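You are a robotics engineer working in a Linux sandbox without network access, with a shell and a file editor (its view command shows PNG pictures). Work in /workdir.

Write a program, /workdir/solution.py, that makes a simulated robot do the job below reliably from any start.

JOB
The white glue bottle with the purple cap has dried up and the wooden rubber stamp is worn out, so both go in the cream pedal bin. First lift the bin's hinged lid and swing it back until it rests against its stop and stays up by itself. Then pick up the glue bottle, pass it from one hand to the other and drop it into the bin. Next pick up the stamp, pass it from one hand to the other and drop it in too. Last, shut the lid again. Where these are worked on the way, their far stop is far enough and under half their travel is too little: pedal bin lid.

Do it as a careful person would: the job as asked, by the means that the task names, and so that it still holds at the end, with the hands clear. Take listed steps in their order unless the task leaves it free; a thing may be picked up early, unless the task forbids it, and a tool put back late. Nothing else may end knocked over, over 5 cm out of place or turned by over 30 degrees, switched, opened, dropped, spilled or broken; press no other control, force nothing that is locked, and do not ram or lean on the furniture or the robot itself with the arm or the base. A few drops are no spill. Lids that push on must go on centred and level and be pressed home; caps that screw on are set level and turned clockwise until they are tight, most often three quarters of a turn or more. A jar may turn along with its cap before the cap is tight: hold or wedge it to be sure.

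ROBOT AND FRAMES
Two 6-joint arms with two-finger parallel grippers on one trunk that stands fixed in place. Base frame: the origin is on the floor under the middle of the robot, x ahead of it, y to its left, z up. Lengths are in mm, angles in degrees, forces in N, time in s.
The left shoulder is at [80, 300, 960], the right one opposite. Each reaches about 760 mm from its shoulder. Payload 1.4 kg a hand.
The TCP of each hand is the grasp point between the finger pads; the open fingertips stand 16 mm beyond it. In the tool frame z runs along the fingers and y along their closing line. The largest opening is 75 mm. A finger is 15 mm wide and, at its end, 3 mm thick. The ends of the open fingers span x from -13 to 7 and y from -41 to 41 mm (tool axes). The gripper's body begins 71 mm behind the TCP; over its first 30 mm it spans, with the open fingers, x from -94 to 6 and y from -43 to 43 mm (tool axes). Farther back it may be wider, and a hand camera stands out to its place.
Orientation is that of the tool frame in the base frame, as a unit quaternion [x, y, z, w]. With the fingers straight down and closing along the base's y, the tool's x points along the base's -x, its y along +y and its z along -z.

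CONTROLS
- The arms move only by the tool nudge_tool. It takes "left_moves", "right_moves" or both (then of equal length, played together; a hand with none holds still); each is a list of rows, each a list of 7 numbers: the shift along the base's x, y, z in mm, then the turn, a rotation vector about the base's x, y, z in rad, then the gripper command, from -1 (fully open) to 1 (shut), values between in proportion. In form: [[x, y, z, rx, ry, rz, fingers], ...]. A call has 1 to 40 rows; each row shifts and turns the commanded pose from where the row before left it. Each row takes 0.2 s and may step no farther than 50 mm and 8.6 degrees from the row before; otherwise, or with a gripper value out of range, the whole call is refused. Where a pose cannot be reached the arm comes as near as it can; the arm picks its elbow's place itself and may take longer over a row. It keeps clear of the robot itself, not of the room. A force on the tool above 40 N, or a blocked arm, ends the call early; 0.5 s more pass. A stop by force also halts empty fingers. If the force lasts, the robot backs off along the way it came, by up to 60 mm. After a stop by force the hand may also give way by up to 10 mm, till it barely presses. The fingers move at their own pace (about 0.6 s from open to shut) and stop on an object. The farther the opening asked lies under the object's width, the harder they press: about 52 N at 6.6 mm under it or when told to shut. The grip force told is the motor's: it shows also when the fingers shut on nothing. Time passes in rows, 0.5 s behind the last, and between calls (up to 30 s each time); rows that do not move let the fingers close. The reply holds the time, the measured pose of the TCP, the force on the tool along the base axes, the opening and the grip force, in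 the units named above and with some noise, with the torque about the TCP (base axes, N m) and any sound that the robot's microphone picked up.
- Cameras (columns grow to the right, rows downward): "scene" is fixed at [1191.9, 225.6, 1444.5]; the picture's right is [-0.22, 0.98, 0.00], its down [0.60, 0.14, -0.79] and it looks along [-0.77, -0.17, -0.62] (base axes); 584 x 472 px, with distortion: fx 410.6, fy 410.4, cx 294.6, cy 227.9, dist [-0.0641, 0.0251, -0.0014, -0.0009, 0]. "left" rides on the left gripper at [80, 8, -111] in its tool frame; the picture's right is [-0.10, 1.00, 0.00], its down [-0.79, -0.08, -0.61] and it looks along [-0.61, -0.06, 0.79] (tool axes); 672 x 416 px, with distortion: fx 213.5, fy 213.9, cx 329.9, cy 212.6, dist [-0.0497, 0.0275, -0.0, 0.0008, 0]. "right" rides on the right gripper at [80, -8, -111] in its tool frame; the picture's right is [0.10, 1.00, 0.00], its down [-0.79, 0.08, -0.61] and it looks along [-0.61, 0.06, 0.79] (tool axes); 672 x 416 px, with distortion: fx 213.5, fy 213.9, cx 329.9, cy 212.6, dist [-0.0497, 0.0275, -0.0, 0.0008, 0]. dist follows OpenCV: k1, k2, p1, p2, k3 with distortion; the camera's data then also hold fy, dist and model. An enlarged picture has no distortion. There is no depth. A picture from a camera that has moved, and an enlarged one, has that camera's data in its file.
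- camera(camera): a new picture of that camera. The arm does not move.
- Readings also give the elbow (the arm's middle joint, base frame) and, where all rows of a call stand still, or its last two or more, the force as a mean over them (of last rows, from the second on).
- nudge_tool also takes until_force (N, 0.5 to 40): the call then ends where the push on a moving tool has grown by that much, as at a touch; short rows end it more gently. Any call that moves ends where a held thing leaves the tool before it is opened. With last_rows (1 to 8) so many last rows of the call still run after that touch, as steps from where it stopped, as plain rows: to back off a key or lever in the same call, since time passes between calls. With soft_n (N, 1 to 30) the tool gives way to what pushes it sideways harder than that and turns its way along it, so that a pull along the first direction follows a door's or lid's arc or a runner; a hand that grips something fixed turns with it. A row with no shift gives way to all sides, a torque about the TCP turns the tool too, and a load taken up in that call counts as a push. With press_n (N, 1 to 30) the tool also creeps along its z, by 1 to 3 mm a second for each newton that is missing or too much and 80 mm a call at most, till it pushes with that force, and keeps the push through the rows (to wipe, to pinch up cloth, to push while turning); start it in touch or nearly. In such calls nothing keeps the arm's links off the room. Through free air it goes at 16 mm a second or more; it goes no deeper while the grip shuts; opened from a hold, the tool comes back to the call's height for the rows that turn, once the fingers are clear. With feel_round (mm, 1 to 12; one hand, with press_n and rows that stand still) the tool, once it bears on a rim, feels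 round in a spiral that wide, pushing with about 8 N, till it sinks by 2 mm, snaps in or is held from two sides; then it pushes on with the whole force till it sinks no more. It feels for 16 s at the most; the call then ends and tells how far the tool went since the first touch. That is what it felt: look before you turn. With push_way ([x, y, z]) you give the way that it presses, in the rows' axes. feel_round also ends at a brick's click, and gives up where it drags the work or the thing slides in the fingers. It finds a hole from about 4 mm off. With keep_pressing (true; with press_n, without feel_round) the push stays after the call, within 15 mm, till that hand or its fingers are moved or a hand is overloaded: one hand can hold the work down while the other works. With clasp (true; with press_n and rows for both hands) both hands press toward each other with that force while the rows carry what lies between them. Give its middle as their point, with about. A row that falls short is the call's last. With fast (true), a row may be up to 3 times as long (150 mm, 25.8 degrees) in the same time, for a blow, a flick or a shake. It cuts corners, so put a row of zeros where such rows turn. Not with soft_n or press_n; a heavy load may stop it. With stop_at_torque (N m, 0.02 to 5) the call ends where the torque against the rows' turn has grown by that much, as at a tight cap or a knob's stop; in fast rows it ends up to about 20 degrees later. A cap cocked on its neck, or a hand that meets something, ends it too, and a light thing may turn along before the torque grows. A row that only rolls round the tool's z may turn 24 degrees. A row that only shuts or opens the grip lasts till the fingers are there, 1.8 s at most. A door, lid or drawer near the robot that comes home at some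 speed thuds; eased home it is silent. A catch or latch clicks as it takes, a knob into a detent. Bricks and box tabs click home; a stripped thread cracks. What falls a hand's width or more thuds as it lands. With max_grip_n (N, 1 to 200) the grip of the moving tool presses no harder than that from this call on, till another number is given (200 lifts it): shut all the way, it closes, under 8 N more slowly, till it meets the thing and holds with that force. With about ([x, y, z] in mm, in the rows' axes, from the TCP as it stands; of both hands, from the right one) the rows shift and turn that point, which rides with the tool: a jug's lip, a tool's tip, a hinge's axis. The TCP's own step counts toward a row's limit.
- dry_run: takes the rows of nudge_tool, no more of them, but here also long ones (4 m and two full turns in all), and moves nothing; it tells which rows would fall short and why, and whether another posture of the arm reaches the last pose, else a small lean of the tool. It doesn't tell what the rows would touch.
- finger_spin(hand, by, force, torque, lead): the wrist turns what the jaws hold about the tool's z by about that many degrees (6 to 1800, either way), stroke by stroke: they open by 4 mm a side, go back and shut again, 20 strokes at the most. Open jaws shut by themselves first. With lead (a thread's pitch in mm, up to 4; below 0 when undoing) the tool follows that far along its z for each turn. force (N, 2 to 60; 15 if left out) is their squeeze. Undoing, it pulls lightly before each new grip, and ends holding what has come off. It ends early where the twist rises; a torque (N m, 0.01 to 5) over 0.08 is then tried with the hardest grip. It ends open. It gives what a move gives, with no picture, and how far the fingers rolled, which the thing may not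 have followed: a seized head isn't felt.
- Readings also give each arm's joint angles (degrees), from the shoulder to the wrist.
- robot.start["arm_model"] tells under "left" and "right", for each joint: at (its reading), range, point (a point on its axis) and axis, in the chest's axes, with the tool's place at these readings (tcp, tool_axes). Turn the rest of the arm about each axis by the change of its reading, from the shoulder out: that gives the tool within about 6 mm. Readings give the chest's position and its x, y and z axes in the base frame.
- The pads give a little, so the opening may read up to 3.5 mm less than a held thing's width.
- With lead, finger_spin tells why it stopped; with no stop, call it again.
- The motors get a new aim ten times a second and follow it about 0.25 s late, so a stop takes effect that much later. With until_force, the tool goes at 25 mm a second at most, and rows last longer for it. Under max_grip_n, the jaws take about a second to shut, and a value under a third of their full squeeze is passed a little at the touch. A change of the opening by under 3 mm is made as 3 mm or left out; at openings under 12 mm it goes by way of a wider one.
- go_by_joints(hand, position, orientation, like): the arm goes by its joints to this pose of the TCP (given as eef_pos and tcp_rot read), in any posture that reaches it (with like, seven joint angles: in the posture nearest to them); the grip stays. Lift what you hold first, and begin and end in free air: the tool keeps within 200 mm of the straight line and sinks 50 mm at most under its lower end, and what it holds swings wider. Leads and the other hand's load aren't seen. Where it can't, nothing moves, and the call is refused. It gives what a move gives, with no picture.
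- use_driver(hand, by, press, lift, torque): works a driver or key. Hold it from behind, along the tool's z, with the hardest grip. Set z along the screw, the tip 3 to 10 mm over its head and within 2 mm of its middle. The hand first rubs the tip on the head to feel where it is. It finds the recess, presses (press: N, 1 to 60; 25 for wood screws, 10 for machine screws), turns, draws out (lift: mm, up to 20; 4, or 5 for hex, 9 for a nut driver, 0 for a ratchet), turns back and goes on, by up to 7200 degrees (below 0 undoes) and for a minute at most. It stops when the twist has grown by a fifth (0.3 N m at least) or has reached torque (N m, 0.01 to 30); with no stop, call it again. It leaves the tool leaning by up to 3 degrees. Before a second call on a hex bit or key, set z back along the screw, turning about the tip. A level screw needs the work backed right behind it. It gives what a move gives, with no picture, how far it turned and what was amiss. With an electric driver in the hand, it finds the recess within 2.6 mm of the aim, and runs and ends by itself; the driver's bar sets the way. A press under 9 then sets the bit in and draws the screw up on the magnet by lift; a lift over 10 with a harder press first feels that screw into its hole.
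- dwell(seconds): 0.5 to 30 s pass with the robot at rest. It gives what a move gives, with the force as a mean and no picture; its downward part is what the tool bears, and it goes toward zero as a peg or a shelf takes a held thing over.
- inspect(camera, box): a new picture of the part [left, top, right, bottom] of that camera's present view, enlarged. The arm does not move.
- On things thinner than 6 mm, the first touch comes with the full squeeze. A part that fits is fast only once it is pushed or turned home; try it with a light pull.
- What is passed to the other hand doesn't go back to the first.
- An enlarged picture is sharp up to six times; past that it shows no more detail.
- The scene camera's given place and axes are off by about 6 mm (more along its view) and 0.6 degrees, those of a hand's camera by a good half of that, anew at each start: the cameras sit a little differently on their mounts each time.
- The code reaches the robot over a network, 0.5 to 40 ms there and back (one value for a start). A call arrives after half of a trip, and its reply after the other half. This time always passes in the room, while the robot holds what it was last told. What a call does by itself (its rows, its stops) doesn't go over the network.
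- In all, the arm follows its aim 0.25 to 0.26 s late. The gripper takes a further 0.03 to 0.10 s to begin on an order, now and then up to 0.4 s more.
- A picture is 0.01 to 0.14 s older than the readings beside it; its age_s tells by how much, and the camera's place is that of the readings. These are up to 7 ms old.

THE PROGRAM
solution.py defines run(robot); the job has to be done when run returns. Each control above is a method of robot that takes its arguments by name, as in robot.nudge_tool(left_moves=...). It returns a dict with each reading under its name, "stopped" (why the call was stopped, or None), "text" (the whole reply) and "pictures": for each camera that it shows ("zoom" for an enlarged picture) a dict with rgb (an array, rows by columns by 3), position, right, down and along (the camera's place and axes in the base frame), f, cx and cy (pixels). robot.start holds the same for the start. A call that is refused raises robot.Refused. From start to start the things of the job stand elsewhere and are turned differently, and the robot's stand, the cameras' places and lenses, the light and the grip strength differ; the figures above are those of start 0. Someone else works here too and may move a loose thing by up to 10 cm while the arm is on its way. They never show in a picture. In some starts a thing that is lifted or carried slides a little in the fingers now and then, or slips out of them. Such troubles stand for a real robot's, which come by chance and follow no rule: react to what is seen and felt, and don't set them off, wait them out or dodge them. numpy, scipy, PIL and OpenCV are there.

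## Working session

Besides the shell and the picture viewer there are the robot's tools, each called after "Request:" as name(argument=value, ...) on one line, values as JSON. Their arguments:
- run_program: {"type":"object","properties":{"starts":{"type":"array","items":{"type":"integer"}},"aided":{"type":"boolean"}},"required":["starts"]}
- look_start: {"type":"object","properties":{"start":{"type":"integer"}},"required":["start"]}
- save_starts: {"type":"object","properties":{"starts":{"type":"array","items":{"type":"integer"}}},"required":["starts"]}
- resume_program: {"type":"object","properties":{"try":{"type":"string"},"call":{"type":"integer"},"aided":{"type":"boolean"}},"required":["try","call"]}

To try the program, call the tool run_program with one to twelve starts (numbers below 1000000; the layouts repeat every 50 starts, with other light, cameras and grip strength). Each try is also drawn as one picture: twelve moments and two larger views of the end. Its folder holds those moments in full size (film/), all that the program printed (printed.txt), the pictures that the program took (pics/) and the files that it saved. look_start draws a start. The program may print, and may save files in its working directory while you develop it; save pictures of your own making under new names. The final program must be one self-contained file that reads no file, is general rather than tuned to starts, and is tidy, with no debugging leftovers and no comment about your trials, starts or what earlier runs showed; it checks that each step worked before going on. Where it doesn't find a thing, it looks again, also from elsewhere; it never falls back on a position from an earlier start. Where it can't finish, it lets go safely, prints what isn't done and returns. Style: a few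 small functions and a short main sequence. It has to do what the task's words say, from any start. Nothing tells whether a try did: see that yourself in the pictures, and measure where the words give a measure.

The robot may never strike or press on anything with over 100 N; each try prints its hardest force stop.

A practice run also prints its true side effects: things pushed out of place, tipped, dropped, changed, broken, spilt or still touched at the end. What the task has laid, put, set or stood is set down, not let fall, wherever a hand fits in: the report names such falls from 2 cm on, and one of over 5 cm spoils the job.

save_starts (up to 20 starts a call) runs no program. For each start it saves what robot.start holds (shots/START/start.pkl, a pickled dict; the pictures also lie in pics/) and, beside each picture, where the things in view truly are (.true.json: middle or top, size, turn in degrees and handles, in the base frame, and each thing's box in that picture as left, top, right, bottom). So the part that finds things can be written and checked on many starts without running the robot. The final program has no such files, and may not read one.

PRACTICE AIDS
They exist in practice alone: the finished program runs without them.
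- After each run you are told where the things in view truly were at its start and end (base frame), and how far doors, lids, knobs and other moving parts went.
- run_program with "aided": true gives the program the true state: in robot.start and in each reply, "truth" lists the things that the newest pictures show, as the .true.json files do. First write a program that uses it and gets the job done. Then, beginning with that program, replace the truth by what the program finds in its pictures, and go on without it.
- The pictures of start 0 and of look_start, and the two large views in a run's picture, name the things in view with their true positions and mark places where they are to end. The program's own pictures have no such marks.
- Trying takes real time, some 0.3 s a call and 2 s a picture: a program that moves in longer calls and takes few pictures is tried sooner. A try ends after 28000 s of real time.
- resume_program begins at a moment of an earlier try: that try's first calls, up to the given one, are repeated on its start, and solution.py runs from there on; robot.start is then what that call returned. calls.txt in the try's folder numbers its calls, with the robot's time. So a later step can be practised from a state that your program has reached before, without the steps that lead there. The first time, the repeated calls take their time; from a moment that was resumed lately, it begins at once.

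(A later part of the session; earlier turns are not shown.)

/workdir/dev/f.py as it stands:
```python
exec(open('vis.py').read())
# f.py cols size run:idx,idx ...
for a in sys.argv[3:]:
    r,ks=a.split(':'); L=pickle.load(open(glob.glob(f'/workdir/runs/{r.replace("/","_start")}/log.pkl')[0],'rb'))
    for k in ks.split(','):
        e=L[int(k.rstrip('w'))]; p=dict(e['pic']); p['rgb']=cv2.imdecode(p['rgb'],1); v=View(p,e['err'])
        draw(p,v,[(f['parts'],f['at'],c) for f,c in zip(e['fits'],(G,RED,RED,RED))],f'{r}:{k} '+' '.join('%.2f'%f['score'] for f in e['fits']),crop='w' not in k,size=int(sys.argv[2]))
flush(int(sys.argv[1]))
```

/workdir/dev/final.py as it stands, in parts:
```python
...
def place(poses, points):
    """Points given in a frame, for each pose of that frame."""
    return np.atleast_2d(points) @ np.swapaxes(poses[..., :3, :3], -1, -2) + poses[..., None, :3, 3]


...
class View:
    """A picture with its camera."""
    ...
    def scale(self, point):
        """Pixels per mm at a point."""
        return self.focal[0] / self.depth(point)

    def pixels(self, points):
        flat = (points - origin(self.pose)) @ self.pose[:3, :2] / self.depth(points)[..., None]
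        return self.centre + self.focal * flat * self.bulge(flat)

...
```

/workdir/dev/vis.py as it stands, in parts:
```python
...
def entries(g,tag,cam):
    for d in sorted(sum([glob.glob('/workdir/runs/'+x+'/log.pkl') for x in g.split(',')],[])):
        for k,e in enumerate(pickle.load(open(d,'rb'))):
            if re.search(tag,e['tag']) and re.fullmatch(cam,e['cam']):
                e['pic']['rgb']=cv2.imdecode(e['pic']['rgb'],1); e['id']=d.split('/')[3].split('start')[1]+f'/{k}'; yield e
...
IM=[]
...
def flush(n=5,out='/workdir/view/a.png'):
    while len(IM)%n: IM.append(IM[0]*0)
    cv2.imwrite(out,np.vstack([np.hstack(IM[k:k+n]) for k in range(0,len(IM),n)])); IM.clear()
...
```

```bash
cd /workdir/runs && f(){ grep -v "^FIT.*find \|^ *find\|scene\|^ *with" 012_start$1/dbg.txt | grep -B$3 "$2" | cut -c1-175; }; f 152 "TROUBLE" 9 | sed -n '11,32p;44,60p'; echo; f 157 "does not see" 9; echo; f 154 "missed the head" 15
```

```text
--
      90 right 1 t 133.2 [643.0, -166.1, 861.2] F [-0.5, -0.1, 0.7] gap 60.2 60.2 0.0  
TRUEINTOOL glue bottle [43.7 -3.1 40.2]
      91 right 2 t 134.5 [643.5, -166.8, 861.7] F [-2.3, -1.2, 1.2] gap 60.2 29.0 53.9  
      92 right 6 t 136.2 [632.2, -169.9, 876.5] F [-4.5, -0.5, -3.0] gap 60.2 29.0 54.7  
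  pass_over glue bottle
   look_in_hand right
FIT 54 look_in_hand right 0.63 11/25 [-7.5 -0.8 -0.1] [-0.4  3.1  0.3] 1.2
INJECT goffer
      95 right 40 t 148.9 [536.1, -159.0, 923.2] F [-0.3, 0.4, -1.4] gap 60.2 0.0 42.0  
TROUBLE the glue bottle slipped out of the right hand
--
      118 right 2 t 181.6 [483.3, -114.3, 931.5] F [-4.8, -3.0, -1.3] gap 60.2 59.8 0.1  
   close_in right 10 glue bottle
FIT 70 close_in right 10 glue bottle 0.72 0/1 [0.7 0.3 1.9] [-0.4 -1.9 -0.9] 1.2
      121 right 8 t 185.0 [491.7, -103.2, 874.1] F [0.2, -0.9, 1.9] gap 60.2 59.8 0.1  
FIT 72 close_in right 10 glue bottle 0.69 0/1 [-1.5 -0.2 -0.7] [-0.  -0.1 -0.8] 1.1
      124 right 5 t 187.7 [494.2, -105.7, 857.0] F [-2.1, -0.3, 2.3] gap 60.2 59.8 0.0  
TRUEINTOOL glue bottle [22.7 -5.8 50.2]
      125 right 2 t 189.0 [494.5, -107.0, 857.1] F [-4.1, -0.5, 2.5] gap 60.2 29.0 54.9  
      126 right 6 t 191.0 [490.4, -109.7, 886.3] F [-0.8, 0.3, -2.6] gap 60.2 0.0 41.1 stopped in row 6 (right hand): the held thing left the tool; the commanded pose is now t
TROUBLE the glue bottle slipped out of the right hand
--
      242 right 6 t 351.2 [417.6, -166.1, 768.8] F [-0.5, 0.1, -2.8] gap 59.8 29.7 53.7  
  pass_over stamp
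   look_in_hand right
FIT 133 look_in_hand right 0.66 13/25 [-1.1  0.7  2. ] [-0.5  1.5  0.7] 0.7
      245 right 20 t 357.9 [549.1, -253.6, 839.8] F [-4.4, 2.2, 3.8] gap 59.8 29.4 54.3  
      246 left 2 t 359.0 [329.9, 380.2, 1009.3] F [1.2, 1.6, 1.4] gap 74.9 29.4 0.1  
      247 left 23 t 364.9 [472.5, -165.7, 892.7] F [-5.3, 5.9, 2.1] gap 74.9 29.4 0.1  
   close_in left 55 stamp
FIT 135 close_in left 55 stamp 0.22 0/1 [ -1.7 -32.7  16.7] [-5.3 -4.7 16.1] 0.9
TROUBLE the left hand does not see the stamp where it should be

  pass_over stamp
   look_in_hand right
FIT 113 look_in_hand right 0.51 9/25 [-3.1 10.5 -7.5] [ 1.5 -7.5  2.6] 0.6
      197 right 11 t 291.6 [511.2, -185.8, 881.0] F [-2.6, 0.2, 0.3] gap 59.7 29.1 53.6  
      198 right 5 t 293.1 [508.8, -183.4, 867.7] F [-5.4, 0.0, 0.1] gap 59.7 29.1 54.1  
      199 left 2 t 294.3 [330.7, 380.5, 1010.0] F [-0.4, 0.3, -1.7] gap 74.7 29.1 0.1  
      200 left 23 t 300.2 [457.5, -95.6, 849.0] F [-4.1, 4.8, 3.5] gap 74.7 29.1 0.1  
   close_in left 55 stamp
FIT 115 close_in left 55 stamp 0.32 0/1 [  4.  -27.9   7.3] [-7.2 -2.3 -7.9] 0.9
TROUBLE the left hand does not see the stamp where it should be

FOUND left glue bottle [ 406.  -178.8  736. ] tilt 90 err [-3.  -7.8  0. ] -1 90
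      106 left 2 t 173.2 [409.0, -192.9, 820.2] F [-4.3, 3.9, 0.9] gap 60.2 59.9 0.0  
   close_in left 10 glue bottle
FIT 67 close_in left 10 glue bottle 0.48 0/1 [-0.6  1.  13.4] [-2.1  3.6 -1. ] 1.3
      109 left 8 t 176.7 [388.7, -215.2, 765.8] F [-6.0, 7.4, 3.8] gap 60.2 59.9 0.1  
FIT 69 close_in left 10 glue bottle 0.4 0/1 [ 0.2 -0.8  6.4] [ 0.8 -0.2  3.7] 1.3
      112 left 5 t 179.2 [388.9, -218.5, 766.0] F [-3.7, 4.8, 4.3] gap 60.2 59.9 0.4  ['left hand out of reach, approached as far as the arm can: row 3 (row 3: joint 6 at its 
      113 left 1 t 179.9 [389.0, -218.6, 765.9] F [-4.7, 6.7, 4.3] gap 60.2 59.9 0.1  ['left hand out of reach, approached as far as the arm can: row 1 (row 1: joint 6 at its 
      114 left 1 t 180.6 [388.9, -218.9, 765.1] F [-3.9, 4.7, 4.1] gap 60.2 59.9 0.2  ['left hand out of reach, approached as far as the arm can: row 1 (row 1: joint 6 at its 
      115 left 1 t 181.4 [388.8, -219.0, 764.9] F [-4.7, 5.8, 3.6] gap 60.2 59.9 0.1  ['left hand out of reach, approached as far as the arm can: row 1 (row 1: joint 6 at its 
      116 left 1 t 182.1 [388.8, -219.1, 765.0] F [-3.5, 6.0, 3.3] gap 60.2 59.9 0.1  ['left hand out of reach, approached as far as the arm can: row 1 (row 1: joint 6 at its 
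      117 left 1 t 182.9 [388.7, -219.6, 764.6] F [-8.3, 10.3, 5.4] gap 60.2 59.9 0.4  ['left hand out of reach, approached as far as the arm can: row 1 (row 1: joint 6 at its
      118 left 1 t 183.6 [388.8, -220.4, 764.9] F [-4.1, 6.1, 3.2] gap 60.2 59.9 0.7  ['left hand out of reach, approached as far as the arm can: row 1 (row 1: joint 6 at its 
TRUEINTOOL glue bottle [-57.3   0.3  -5. ]
      119 left 2 t 184.9 [391.7, -227.0, 774.1] F [-2.2, 4.0, 4.7] gap 0.0 59.9 40.1  
TROUBLE the fingers missed the head of the glue bottle
```

```bash
cd /workdir/dev && OMP_NUM_THREADS=1 python3 f.py 5 300 012/152:133,134w,135 012/157:113,114w,115,117 012/154:67,69 012/152:54; grep -B12 -A3 "force.*N\b\|above 40\|stopped.*force" ../runs/012_start152/dbg.txt | grep -v "find" | cut -c1-200 | head -30; grep -v "^FIT.*find \|^ *find\|scene\|^ *with" ../runs/012_start152/dbg.txt | grep -m1 -B8 TROUBLE | cut -c1-180
```

```text
  withdraw left
      250 left 2 t 366.8 [472.5, -165.8, 893.0] F [-2.4, 4.2, 1.2] gap 74.9 29.4 0.1  
      251 left 7 t 368.7 [422.6, -126.6, 909.0] F [2.7, -2.3, -2.1] gap 74.9 29.4 0.0  
      252 left 21 t 373.4 [329.4, 380.8, 1013.8] F [1.8, -2.6, 0.4] gap 74.9 29.4 0.0  
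  set_down
      253 right 17 t 377.9 [455.3, -333.9, 792.0] F [-0.7, 0.9, 2.2] gap 74.9 29.4 53.6  
      254 right 5 t 379.4 [454.8, -334.3, 791.3] F [-2.4, 1.6, 5.4] gap 74.9 29.4 54.8  
      255 right 5 t 380.9 [453.8, -335.3, 790.3] F [0.6, 1.0, 7.7] gap 74.9 29.4 53.4  
      256 right 5 t 382.4 [452.5, -335.3, 789.5] F [3.2, 2.1, 13.5] gap 74.9 29.4 54.5  
      257 right 5 t 384.0 [452.0, -335.6, 788.5] F [-0.3, 2.4, 15.9] gap 74.9 29.4 54.1  
      258 right 5 t 385.5 [450.1, -336.1, 787.2] F [1.0, 1.9, 18.7] gap 74.9 29.4 54.5  
      259 right 5 t 387.0 [449.0, -336.1, 785.9] F [-0.7, 2.4, 21.4] gap 74.9 29.4 54.5  
      260 right 14 t 389.9 [494.1, -337.1, 783.8] F [-1.5, 0.1, 6.7] gap 74.9 29.4 54.3 stopped in row 13 (right hand): the force on the tool passed its limit at 41 N (the readings are from after the 
   withdraw right
      261 right 2 t 391.1 [489.0, -337.3, 777.0] F [-2.5, 1.3, 1.8] gap 74.9 60.2 0.1  ['stops so far: 1, the hardest at 41 N']
      262 right 7 t 393.0 [443.2, -340.0, 822.2] F [4.0, 0.3, -2.1] gap 74.9 60.2 0.0  ['stops so far: 1, the hardest at 41 N']
      53 right 1 t 84.6 [663.2, -165.8, 859.2] F [-2.8, -1.5, -0.2] gap 60.2 59.1 0.0  
      54 right 1 t 85.3 [665.3, -164.5, 863.9] F [5.6, 0.4, 0.9] gap 60.2 59.1 0.2  
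      55 right 1 t 86.0 [663.6, -166.5, 858.1] F [3.3, 0.1, -0.8] gap 60.2 59.1 0.0  
      56 right 1 t 86.9 [662.3, -166.2, 854.3] F [-5.1, -2.2, -0.2] gap 60.2 59.1 0.1  
      57 right 1 t 87.6 [661.0, -165.6, 856.3] F [2.8, 0.5, -2.4] gap 60.2 59.1 0.1  
TRUEINTOOL glue bottle [41.1 -3.1 35.9]
      58 right 2 t 89.2 [661.0, -168.0, 858.6] F [6.8, 2.2, -0.3] gap 60.2 28.3 54.0  
      59 right 6 t 91.1 [664.4, -166.4, 895.7] F [10.3, 2.8, 0.1] gap 60.2 0.0 39.1 stopped in row 6 (right hand): the held thing left the tool; the commanded pose is now the measu
TROUBLE the glue bottle slipped out of the right hand
```

View /workdir/view/a.png

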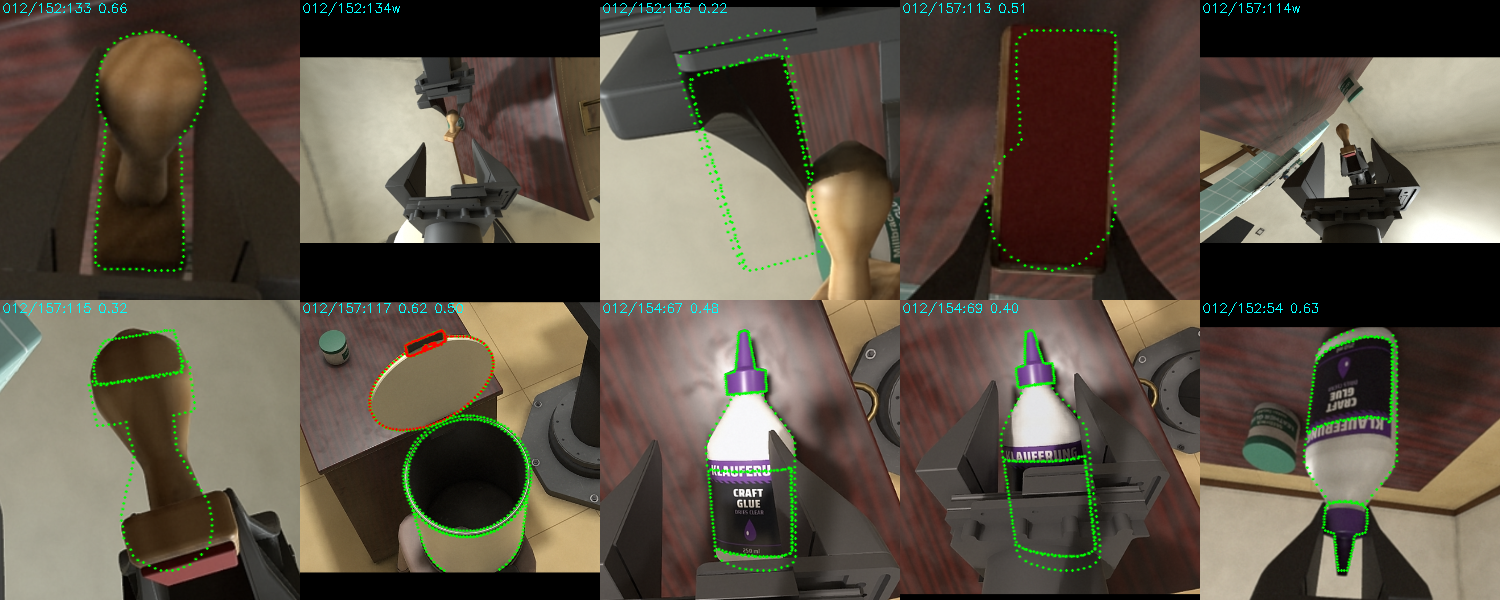

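```bash
cd /workdir/dev && cat > v14.py <<'E'
exec(open('vis.py').read())
for e in entries('010*,009*','drop_in_bin stamp','leftz'):
    f=e['fits'][0]; v=View(e['pic'],e['err']); b=f['at']@inv(f['guesses'][0])@e['bin']
    c=place(b,-310*Z)[0]; uv=v.pixels(c[None])[0]; h=150*v.scale(c); s=110/h
    im=cv2.warpAffine(e['pic']['rgb'][:,:,::-1].copy(),np.array([[s,0,110-s*uv[0]],[0,s,110-s*uv[1]]]),(220,220))
    IM.append(np.uint8(255*(im/255)**.55))
flush(6)
E
OMP_NUM_THREADS=1 python3 v14.py
```

```text
(no output)
```

View /workdir/view/a.png

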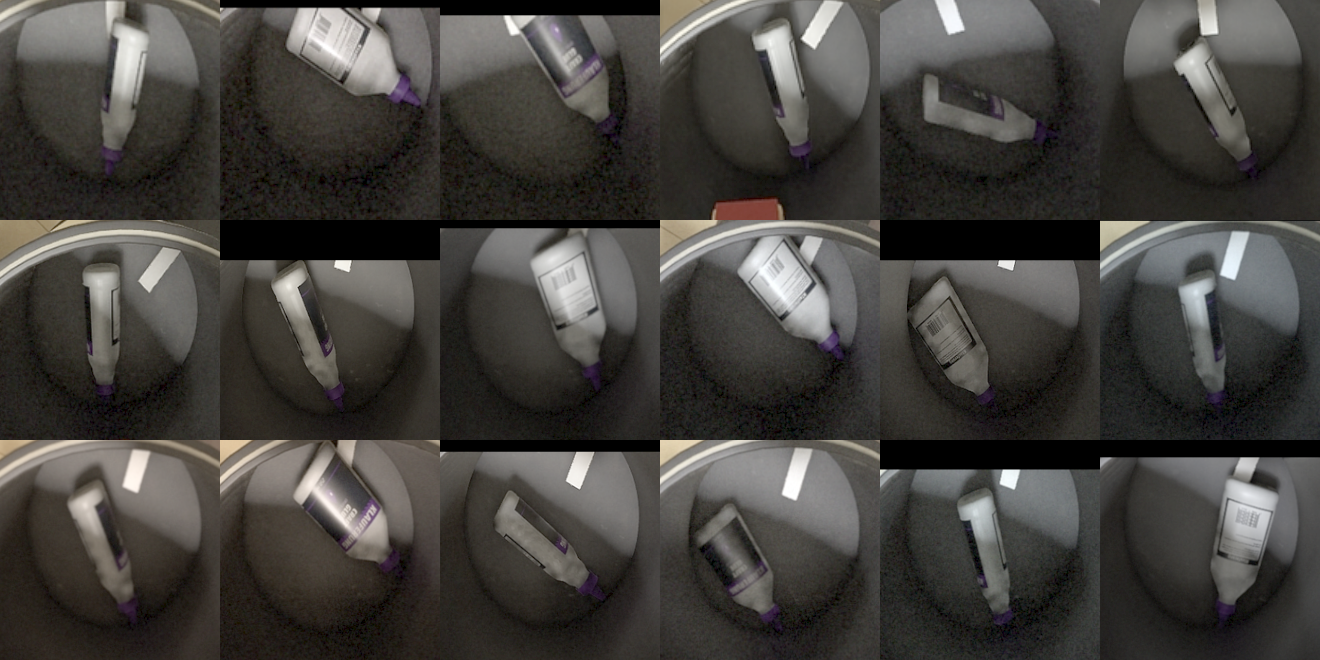

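```bash
cd /workdir/dev && cat mk.sh && cat a_geom.py b_move.py
```

```text
#!/bin/bash
cd /workdir/dev
{ cat a_geom.py; cat b_move.py c_fit.py d_eyes.py e_job.py; } > final.py
cat final.py "$@" > ../solution.py
python3 -c "import ast;ast.parse(open('/workdir/solution.py').read())" && wc -l final.py
"""Open the pedal bin, pass the glue bottle and the stamp from hand to hand into it, shut it.

Lengths are in mm and angles in degrees. Poses are 4 x 4 matrices in the base frame; most
functions also take stacks of them.
"""
from contextlib import suppress
from dataclasses import dataclass
from functools import cache

import cv2
import numpy as np
from numpy.linalg import inv, norm
from scipy.spatial import cKDTree
from scipy.spatial.transform import Rotation

X, Y, Z = np.eye(3)
OTHER = {"left": "right", "right": "left"}
WIDE = 75.0                         # the largest opening of a hand
rng = np.random.default_rng(0)


class Trouble(Exception):
    """A step did not work."""


# ---------------------------------------------------------------- poses

def unit(v):
    return v / np.maximum(norm(v, axis=-1, keepdims=True), 1e-9)


def dot(a, b):
    return (a * b).sum(-1)


def pose(position=(0, 0, 0), rotvec=(0, 0, 0)):
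    position, rotvec = np.broadcast_arrays(position, np.radians(rotvec))
    out = np.zeros(position.shape[:-1] + (4, 4))
    turns = Rotation.from_rotvec(np.array(rotvec).reshape(-1, 3)).as_matrix()
    out[..., :3, :3] = turns.reshape(position.shape + (3,))
    out[..., :3, 3], out[..., 3, 3] = position, 1
    return out


def turn(axis, angle):
    return pose(rotvec=np.multiply.outer(angle, axis))


def origin(poses):
    return poses[..., :3, 3]


def spin(poses):
    """The rotation vector of each pose."""
    turns = Rotation.from_matrix(poses[..., :3, :3].reshape(-1, 3, 3))
    return turns.as_rotvec(degrees=True).reshape(poses.shape[:-2] + (3,))


def place(poses, points):
    """Points given in a frame, for each pose of that frame."""
    return np.atleast_2d(points) @ np.swapaxes(poses[..., :3, :3], -1, -2) + poses[..., None, :3, 3]


def moved(poses, shift=(0, 0, 0), rotvec=(0, 0, 0)):
    """Poses shifted, and turned about their own origin, in the base axes."""
    return pose(origin(poses) + shift, rotvec) @ pose(-origin(poses)) @ poses


def change(a, b):
    """The shift and the turn that lead from pose a to pose b."""
    return origin(b) - origin(a), spin(b @ inv(a))


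def span(a, b):
    """How far apart two poses are; a degree counts as 2 mm."""
    shift, rotvec = change(a, b)
    return norm(shift, axis=-1) + 2 * norm(rotvec, axis=-1)


def between(a, b, shares):
    """Poses at these shares of the straight way from a to b."""
    shift, rotvec = (v[..., None, :] * shares[:, None] for v in change(a, b))
    return moved(a[..., None, :, :], shift, rotvec)


def levelled(guess, seen):
    """The guess, slid and turned on its level toward the pose that was seen."""
    shift, rotvec = change(guess, seen)
    return moved(guess, shift * (1, 1, 0), rotvec * Z)


def aim(heading, dip, roll=0):
    """A tool pointing at this heading and so far below level; at roll 0 its camera is below."""
    return turn(Z, heading) @ turn(Y, np.add(dip, 90)) @ turn(Z, roll)


def back(poses, length):
    """Tool poses drawn back along the fingers."""
    return poses @ pose(-length * Z)


# ---------------------------------------------------------------- shapes

CIRCLE = turn(Z, np.arange(0, 360, 7.5))[:, :2, 0]


def solid(*sections):
    """The faces of a surface through sections (height, half length, half width, squareness)."""
    rings = np.array([np.insert(CIRCLE / norm(CIRCLE, power, axis=1)[:, None] * (a, b), 2, z, 1)
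                      for z, a, b, power in sections])
    ahead = np.roll(rings, -1, 1)
    return np.stack([rings[:-1], ahead[:-1], ahead[1:], rings[1:]], 2).reshape(-1, 4, 3)


def lathed(*sections):
    """A round solid from sections (height, radius)."""
    return solid(*[(z, r, r, 2) for z, r in sections])


def slab(bottom, top, *section):
    return solid((bottom, 0, 0, 2), (bottom, *section), (top, *section), (top, 0, 0, 2))


def labelled(faces, bottom, top, half_length):
    """The parts of a white body with a dark label on each of its long sides."""
    x, _, z = faces.mean(1).T
    label = (np.abs(x) < half_length) & (bottom < z) & (z < top)
    return [("white", faces[~label]), ("dark", faces[label])]


def placed(at, parts):
    """Parts (colour, solid) in the frame in which they have this pose."""
    return [(colour, place(at, faces)) for colour, faces in parts]


def corners(parts, poses):
    """The corners of the parts' faces at all of these poses."""
    return place(np.array(poses), np.vstack([faces[:, 0] for _, faces in parts])).reshape(-1, 3)


@dataclass(eq=False)
class Thing:
    """A loose thing. Its frame has the origin under its foot, x along its long side and z up."""
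    name: str
    parts: list                     # (colour, solid); the first colour is the one to search for
    balls: np.ndarray               # balls (x, y, z, radius) that cover it
    rests: np.ndarray               # the poses in which it rests on a level top at height 0
    head: float                     # height of its round head, which the first hand takes
    head_width: float
    foot: float = 0                 # height at which the second hand takes it by its flat sides
    foot_width: float = 0
    skew: float = 0                 # how far from square to its axis the fingers may close on the head


BOTTLE = Thing(
    "glue bottle",
    [("purple", lathed((135, 10), (135, 14), (149, 14), (150.5, 7), (175, 3.1), (175, 0))),
     *labelled(solid((0, 0, 0, 2), (0, 24, 16, 2.7), *[(z, 33, 21, 2.7) for z in (6, 16, 50, 83, 99)],
                     (110, 27, 16.5, 2.7), (120, 19.5, 15, 2.5), (128, 13.5, 13, 2), (135, 10, 10, 2)),
               bottom=16, top=83, half_length=30.5)],
    np.array([(x, 0, z, 23) for x in (-13, 13) for z in (20, 45, 70, 95)]
             + [(0, 0, 122, 20), (0, 0, 143, 17), (0, 0, 167, 9)]),
    np.array([pose(), pose(21 * Z, 90 * X), pose(33 * Z, 90 * Y)]),
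    head=142, head_width=29, foot=45, foot_width=42)
STAMP = Thing(
    "stamp",
    [("wood", slab(5, 16, 31, 14.5, 25)),
     ("wood", lathed((16, 7), (27, 7.7), (35, 7), (46, 11.5), (55, 15.3), (63, 15.7), (70, 13.4),
                     (75.5, 7), (78, 0))),
     ("dark", slab(0, 5, 28, 12.5, 30))],
    np.array([(-16, 0, 12, 20), (16, 0, 12, 20), (0, 0, 36, 10), (0, 0, 61, 17)]),
    np.array([pose(), pose(15 * Z, 90 * X), pose(35.5 * Z, 108 * Y)]),
    head=60, head_width=32, foot=10, foot_width=30, skew=20)
JAR = Thing(
    "glue jar",
    [("green", lathed((46, 30), (57, 30), (57, 0))), ("white", lathed((0, 28), (46, 28)))],
    np.array([(x, y, z, 22) for x in (-11, 11) for y in (-11, 11) for z in (16, 41)]),
    np.array([pose()]), head=52, head_width=60)

# The bin's frame has its origin in the middle of the rim and y toward the lid's tab.
# The lid's frame has its origin on the hinge.
RIM, BIN_RADIUS, LID_STOP = 789, 125, 94
BIN_PARTS = [("cream", lathed((-320, 122), (-120, 122), (-12, 122))),
             ("steel", lathed((-12, 125), (-4, 125), (-4, 118))),
             ("dark", lathed((-4, 118), (-200, 0)))]
LID_PARTS = [("dark", slab(0, 4, 35.5, 15, 8) + 255.5 * Y),
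             ("cream", lathed((-2.5, 0), (-2.5, 108), (-2.5, 125), (7, 125), (13, 118), (19, 111),
                              (27, 85), (33, 45), (35, 0)) + 125 * Y)]
TOP = 715                                           # height of the chest's top
TOP_AREA = np.array([(-160, -785), (265, -165)])    # two of its corners, from the bin


def lid_pose(angle):
    """The lid's pose in the bin's frame."""
    return pose(-BIN_RADIUS * Y) @ turn(X, angle)


def bin_parts(angle):
    return BIN_PARTS + placed(lid_pose(angle), LID_PARTS)


def balls_at(poses, balls):
    centres = place(poses, balls[:, :3])
    return np.concatenate([centres, np.broadcast_to(balls[:, 3:], centres.shape[:-1] + (1,))], -1)


def ball_gap(balls, others):
    """The least free space between two sets of balls."""
    a, b = balls[..., :3], others[..., :3]
    square = dot(a, a)[..., None] + dot(b, b)[..., None, :] - 2 * a @ np.swapaxes(b, -1, -2)
    return (np.sqrt(np.abs(square)) - balls[..., 3:] - others[..., None, :, 3]).min((-1, -2))


def outside(*excess):
    """The distance from a solid, given how far a point lies beyond each of its bounds."""
    excess = np.array(excess)
    return norm(np.maximum(excess, 0), axis=0) + np.minimum(excess.max(0), 0)


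# ---------------------------------------------------------------- the arm's model

ARM_FOOT = {"left": np.array([60, 300, 960]), "right": np.array([60, -300, 960])}
UPPER_ARM, FOREARM, WRIST_LINK, WRIST = 264, 252.2, 74, (-44, 0, -166.3)
JOINT_ENDS = np.array([(-88, 15, -74, -78, -118), (118, 161, 101, 78, 118)])
LONGEST_REACH = 500                 # of upper arm and forearm, short of the stretched elbow


def hand_balls(gap):
    """Balls that cover a hand, in the tool frame; they grow with the doubt about its tilt."""
    finger = [(0, 2, 8, 8), (-5, 3, -8, 12), (-9, 7, -30, 16), (-10, 12, -57, 18),
              (-42, 12, -60, 18), (-76, 12, -66, 18)]
    balls = [(x, side * (gap / 2 + y), z, r) for x, y, z, r in finger for side in (-1, 1)]
    balls += [(x, y, -88, 25) for x in (-17, -71) for y in (-24, 24)]
    balls += [(-48, 0, -120, 36), (-44, 0, -165, 34)]
    balls += [(87, 0, -120, 21), (52, 0, -120, 10), (18, 0, -120, 10)]
    balls = np.array(balls, float)
    balls[:, 3] += 0.04 * norm(balls[:, :3], axis=1)
    return balls


def posture(side, tools, gap):
    """For tool poses: how far they lie within reach, and balls that cover arm and hand."""
    wrist = place(tools, WRIST)[..., 0, :]
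    out = unit((wrist - ARM_FOOT[side]) * (1, 1, 0))
    across = np.cross(Z, out)
    sideways = dot(tools[..., :3, 2], across)
    link = unit(tools[..., :3, 2] - sideways[..., None] * across)
    wrist_axis = np.cross(link, across)
    shoulder, knuckle = ARM_FOOT[side] + 20 * out, wrist - WRIST_LINK * link
    reach = knuckle - shoulder
    cosine = (dot(reach, reach) - UPPER_ARM ** 2 - FOREARM ** 2) / (2 * UPPER_ARM * FOREARM)
    bend = np.arccos(np.clip(cosine, -1, 1))
    lean = (np.arctan2(dot(reach, out), reach[..., 2])
            - np.arctan2(FOREARM * np.sin(bend), UPPER_ARM + FOREARM * np.cos(bend)))
    nod = np.arctan2(-link[..., 2], dot(link, out)) + np.pi / 2 - lean - bend
    swing = np.arcsin(np.clip(sideways, -1, 1))
    roll = np.arccos(np.clip(-dot(tools[..., :3, 0], wrist_axis), -1, 1))
    joints = np.degrees(np.stack([lean, bend, nod, swing, roll], -1))
    to_ends = np.minimum(joints - JOINT_ENDS[0], JOINT_ENDS[1] - joints).min(-1)
    slack = np.minimum(3 * to_ends, LONGEST_REACH - norm(reach, axis=-1))
    elbow = shoulder + UPPER_ARM * (np.sin(lean)[..., None] * out + np.cos(lean)[..., None] * Z)
    centres = [wrist + 45 * wrist_axis, (shoulder + elbow) / 2]
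    centres += [elbow + share * (knuckle - elbow) for share in np.linspace(0, 1, 5)]
    centres = np.stack(centres, -2)
    arm = np.concatenate([centres, np.full(centres.shape[:-1] + (1,), 48)], -1)
    return slack, np.concatenate([arm, balls_at(tools, hand_balls(gap))], -2)


class Room:
    """What is known of the bin and of the things on the chest."""

    def __init__(self):
        self.bin, self.lid_angle, self.things = None, 0, {}

    def gap(self, balls, but=None):
        """The free space between balls and the furniture, the robot's beam and the things."""
        centres = balls[..., :3]
        x, y, z = np.moveaxis(centres - origin(self.bin), -1, 0)
        u, v, w = np.moveaxis(place(inv(self.bin @ lid_pose(self.lid_angle)), centres) - BIN_RADIUS * Y, -1, 0)
        distance = np.min([
            outside(-self.inside_top(centres) - 20, centres[..., 2] - TOP),
            outside(centres[..., 0] - 190, centres[..., 2] - 880),
            outside(np.abs(np.hypot(x, y) - BIN_RADIUS + 8) - 10, z),
            outside(np.hypot(u, v) - BIN_RADIUS, -w, w - 36 + np.minimum(u * u + v * v, 16000) / 1000),
            outside(np.abs(u) - 37, np.abs(v) - 150, np.abs(w) - 5)], 0)
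        gaps = [ball_gap(balls, balls_at(at, thing.balls))
                for thing, at in self.things.items() if thing is not but]
        return np.min([(distance - balls[..., 3]).min(-1)] + gaps, 0)

    def inside_top(self, points):
        """How far points lie within the edges of the chest's top."""
        flat = (points - origin(self.bin))[..., :2]
        return np.minimum(flat - TOP_AREA[0], TOP_AREA[1] - flat).min(-1)


# ---------------------------------------------------------------- moving

class Arms:
    """The two arms: their readings, what they hold, and motion that keeps clear of the room."""

    def __init__(self, robot, room):
        self.robot, self.room, self.reading = robot, room, robot.start
        self.asked = {side: self.opening(side) for side in OTHER}
        self.loads = {}             # side: (thing, its pose in the tool frame)

    def tool(self, side):
        rotation = Rotation.from_quat(self.reading[side + "_tcp_rot"])
        return pose(self.reading[side + "_eef_pos"], rotation.as_rotvec(degrees=True))

    def opening(self, side):
        return self.reading[side + "_finger_gap"]

    def body(self, side, tools, opening=None):
        """The slack in reach, and balls that cover the arm, the hand and its load."""
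        slack, balls = posture(side, tools, opening or self.opening(side))
        if side in self.loads:
            thing, in_hand = self.loads[side]
            balls = np.concatenate([balls, balls_at(tools @ in_hand, thing.balls)], -2)
        return slack, balls

    def margin(self, side, tools, opening=None, but=None):
        """The free space round the arm at each pose; below 0 where it collides or cannot reach."""
        slack, balls = self.body(side, tools, opening)
        other = self.body(OTHER[side], self.tool(OTHER[side]))[1]
        return np.min([slack, self.room.gap(balls, but), ball_gap(balls, other)], 0)

    def route(self, side, goal):
        """A short, free way to the goal: straight, or through two of many poses drawn at random."""
        start = self.tool(side)
        ends = np.array([start, goal])
        at_ends = self.margin(side, ends)

        def free(a, b):
            tools = between(a, b, np.linspace(0, 1, 24))
            away = norm(origin(tools)[..., None, :] - origin(ends), axis=-1)
            return (self.margin(side, tools) > np.minimum(wanted, (at_ends - 3 + away / 8).min(-1))).all(-1)

        for wanted in (25, 22, 18, 14, 10):
            if free(start, goal):
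                return [goal]
            noise = rng.normal(size=(2, 700, 3)) * rng.uniform(0.2, 1, (700, 1))
            vias = moved(between(start, goal, rng.uniform(size=700)), 170 * noise[0], 30 * noise[1])
            vias = np.concatenate([ends, vias[self.margin(side, vias) > wanted]])
            firsts, lasts = vias[free(start, vias)], vias[free(vias, goal)]
            lengths = span(start, firsts)[:, None] + span(firsts[:, None], lasts) + span(lasts, goal)
            ranks = np.unique(np.geomspace(1, lengths.size, 500).astype(int)) - 1
            for first, last in zip(*np.divmod(np.argsort(lengths, axis=None)[ranks], len(lasts))):
                if free(firsts[first], lasts[last]):
                    return [firsts[first], lasts[last], goal]
        raise Trouble(f"no free way for the {side} arm")

    def send(self, side, steps, openings=None, **options):
        """Play steps (shift, turn), with these openings or else the one last asked for.

        Returns False where they were cut short for a slip although the fingers still hold on.
        """
        openings = np.full(len(steps), self.asked[side]) if openings is None else openings
        self.asked[side] = openings[-1]
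        rows = np.c_[steps[:, :3], np.radians(steps[:, 3:]), np.clip(1 - 2 * openings / WIDE, -1, 1)].tolist()
        for first in range(0, len(rows), 40):
            self.reading = self.robot.nudge_tool(**{side + "_moves": rows[first:first + 40]}, **options)
            self.check_loads()
            if stopped := self.reading["stopped"]:
                if "left the tool" in stopped and self.opening(side) > 2.5:
                    return False
                raise Trouble(f"the {side} arm was stopped: {stopped}")
        return True

    def check_loads(self):
        for side, (thing, _) in list(self.loads.items()):
            if self.opening(side) < 6:
                del self.loads[side]
                raise Trouble(f"the {thing.name} slipped out of the {side} hand")

    def follow(self, side, tools, speed=150):
        """Go through the poses in straight lines, easing in and out."""
        tools = np.array([self.tool(side), *tools])
        shift, rotvec = change(tools[:-1], tools[1:])
        rows = np.maximum(norm(shift, axis=1) / (0.2 * speed), norm(rotvec, axis=1) / 8) + 1e-6
        marks = np.r_[0, np.cumsum(rows)]
        pace = np.r_[0.3, 0.7, np.ones(int(marks[-1])), 0.7, 0.3] if marks[-1] > 1 else np.ones(1)
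        stops = np.interp(np.r_[0, np.cumsum(pace)] / pace.sum() * marks[-1], marks, range(len(marks)))
        leg = np.minimum(stops.astype(int), len(rows) - 1)
        share = (stops - leg)[:, None]
        way = moved(tools[leg], share * shift[leg], share * rotvec[leg])
        if not self.send(side, np.hstack(change(way[:-1], way[1:]))):
            self.follow(side, way[span(way, self.tool(side)).argmin():], speed)

    def settle(self, side, goal, within):
        """Make up for the sag and friction of the joints."""
        for _ in range(7):
            miss = norm(origin(goal) - origin(self.tool(side)))
            if miss < within:
                return
            self.follow(side, [goal], speed=50)
        if miss > 20:
            raise Trouble(f"the {side} hand stays {miss:.0f} mm from its goal")

    def go(self, side, goal):
        self.follow(side, self.route(side, goal))
        self.settle(side, goal, 12)

    def grip(self, side, opening, force=200):
        """Ask for an opening and tell the one that was reached."""
        self.loads.pop(side, None)
        self.send(side, np.zeros((2, 6)), np.full(2, opening), max_grip_n=force)
        return self.opening(side)

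    def ease_open(self, side, opening):
        openings = np.arange(max(self.opening(side), 9) + 3.5, opening + 4, 3.5)
        self.send(side, np.zeros((len(openings), 6)), openings, max_grip_n=200)


# ---------------------------------------------------------------- choosing poses

LIFT = 45                           # how far a thing is lifted straight off the chest
REST = {"left": pose((330, 380, 1010)) @ aim(-10, 40), "right": pose((380, -330, 1050)) @ aim(0, 42)}
LOOKOUTS = [pose((380, -330, 1000)) @ aim(0, 85), pose((340, -130, 1000)) @ aim(-15, 85),
            pose((420, -480, 980)) @ aim(40, 80), pose((500, -250, 1000)) @ aim(0, 80)]


def choose(rate, bounds, what):
    """Search within the bounds for the choice that has free space and costs least.

    rate takes arrays of the bounded numbers and returns margins, costs and the choices.
    """
    low, high = np.transpose(bounds)
    tries = rng.uniform(low, high, (1000 * len(low), len(low)))
    for spread in np.geomspace(0.12, 0.01, 10):
        margins, costs, choices = rate(*tries.T)
        order = np.argsort(costs - 3 * np.minimum(margins, 25) - 10 * np.minimum(margins, 3))
        noise = rng.normal(size=(16, 50, len(low))) * np.linspace(0, 1.5 * spread, 16)[:, None, None]
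        tries = np.clip(tries[order[:50]] + noise * (high - low), low, high).reshape(-1, len(low))
    if margins[order[0]] < -5:
        raise Trouble(f"no room to {what}")
    return choices[order[0]]


def hover(grasps):
    """The pose from which a hand comes down to a grasp on the chest."""
    return moved(back(grasps, 45), 30 * Z)


def head_grasp(arms, side, thing):
    """A grasp across the thing's round head, in the thing's frame."""
    at = arms.room.things[thing]

    def rate(heading, dip, skew, short):
        grasps = (pose(thing.head * Z) @ turn(Z, heading) @ turn(X, skew) @ aim(0, dip)
                  @ pose(np.outer(-short, Z)))
        tools = at @ grasps
        steep = np.degrees(np.arcsin(np.clip(-tools[:, 2, 2], -1, 1)))
        margins = [arms.margin(side, stage, thing.head_width + 30, thing)
                   for stage in (hover(tools), tools, moved(tools, LIFT * Z))]
        costs = (0.6 * np.abs(steep - 70) + 60 * np.abs(tools[:, 2, 1]) + np.abs(skew) + 3.5 * short
                 + 0.1 * span(arms.tool(side), hover(tools)))
        return np.min(margins + [3 * (steep - 30)], 0), costs, grasps
    bounds = [(-200, 200), (-30, 230), (-thing.skew, thing.skew), (0, 9)]
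    return choose(rate, bounds, f"grasp the {thing.name}")


def meeting(arms):
    """Where the right hand offers its load, and the left hand's grasp in the thing's frame.

    The thing is offered as upright as can be and low over the chest, where a fall does no harm.
    """
    room, (thing, in_hand) = arms.room, arms.loads["right"]

    def rate(x, y, height, lean_x, lean_y, yaw, end, dip):
        middle, lean = np.c_[x, y, TOP + height], np.outer(lean_x, X) + np.outer(lean_y, Y)
        held = pose(middle, lean) @ turn(Z, yaw) @ pose(-thing.head / 2 * Z)
        grasps = pose(thing.foot * Z) @ aim(180 * end.round(), dip)
        giver, taker = held @ inv(in_hand), held @ grasps
        stages = [("right", giver), ("right", back(giver, 70)), ("left", taker), ("left", back(taker, 80))]
        slacks, bodies = zip(*[posture(side, tools, WIDE) for side, tools in stages])
        right, right_away, left, left_away = bodies
        margins = [room.gap(balls) - 12 for balls in (*bodies, balls_at(held, thing.balls))]
        margins += [0.7 * np.min(slacks, 0) - 12, 1.5 * ball_gap(right, left),
                    ball_gap(right, left_away), ball_gap(right_away, left)]
        costs = (0.25 * norm(lean, axis=1) + 0.25 * height + 0.1 * norm(middle - ARM_FOOT["left"], axis=1)
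                 - 0.4 * np.minimum(room.inside_top(middle), 130))
        return np.min(margins, 0), costs, np.stack([giver, grasps], 1)
    bounds = [(330, 650), (-250, 100), (70, 260), (-110, 110), (-110, 110), (-200, 200), (0, 1), (-200, 20)]
    return choose(rate, bounds, f"pass the {thing.name}")


def over_bin(arms):
    """A pose of the left hand that holds its load inside the bin's mouth."""
    thing, in_hand = arms.loads["left"]

    def rate(x, y, z, heading, dip, roll):
        turns = aim(heading, dip, roll)
        middle = place(turns @ in_hand, thing.head / 2 * Z)[:, 0]
        tools = moved(turns, origin(arms.room.bin) + np.c_[x, y, z] - middle)
        margins = np.min([arms.margin("left", moved(tools, up * Z), WIDE) for up in (0, 45, 90, 135)], 0)
        costs = 0.3 * z + 30 * np.abs(tools[:, 2, 1]) + 0.1 * span(arms.tool("left"), tools)
        return margins - 5, costs, tools
    bounds = [(-20, 20), (-10, 30), (-60, 40), (-70, 40), (20, 90), (-90, 90)]
    return choose(rate, bounds, f"hold the {thing.name} in the bin")


def on_chest(arms, side):
    """A pose of the hand in which its load rests on a free spot of the chest."""
    room, (thing, in_hand) = arms.room, arms.loads[side]

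    def rate(x, y, yaw, rest):
        at = pose(np.c_[x, y, np.full(len(x), TOP + 2)]) @ turn(Z, yaw) @ thing.rests[rest.astype(int)]
        tools = at @ inv(in_hand)
        slack, balls = posture(side, tools, WIDE)
        margins = [slack, room.gap(balls) + 5, room.inside_top(origin(at)) - 60,
                   arms.margin(side, moved(tools, LIFT * Z))]
        return np.min(margins, 0), 30 * rest + 0.1 * span(REST[side], tools), tools
    return choose(rate, [(330, 700), (-500, 100), (-200, 200), (0, 2.99)], f"set the {thing.name} down")


def at_tab(angle):
    """The left hand's pose, in the bin's frame, with the lid's tab between its fingers."""
    return lid_pose(angle) @ pose((-18, 269, 2)) @ aim(-31, np.interp(angle, (0, 25), (17, 0)), -90)
```

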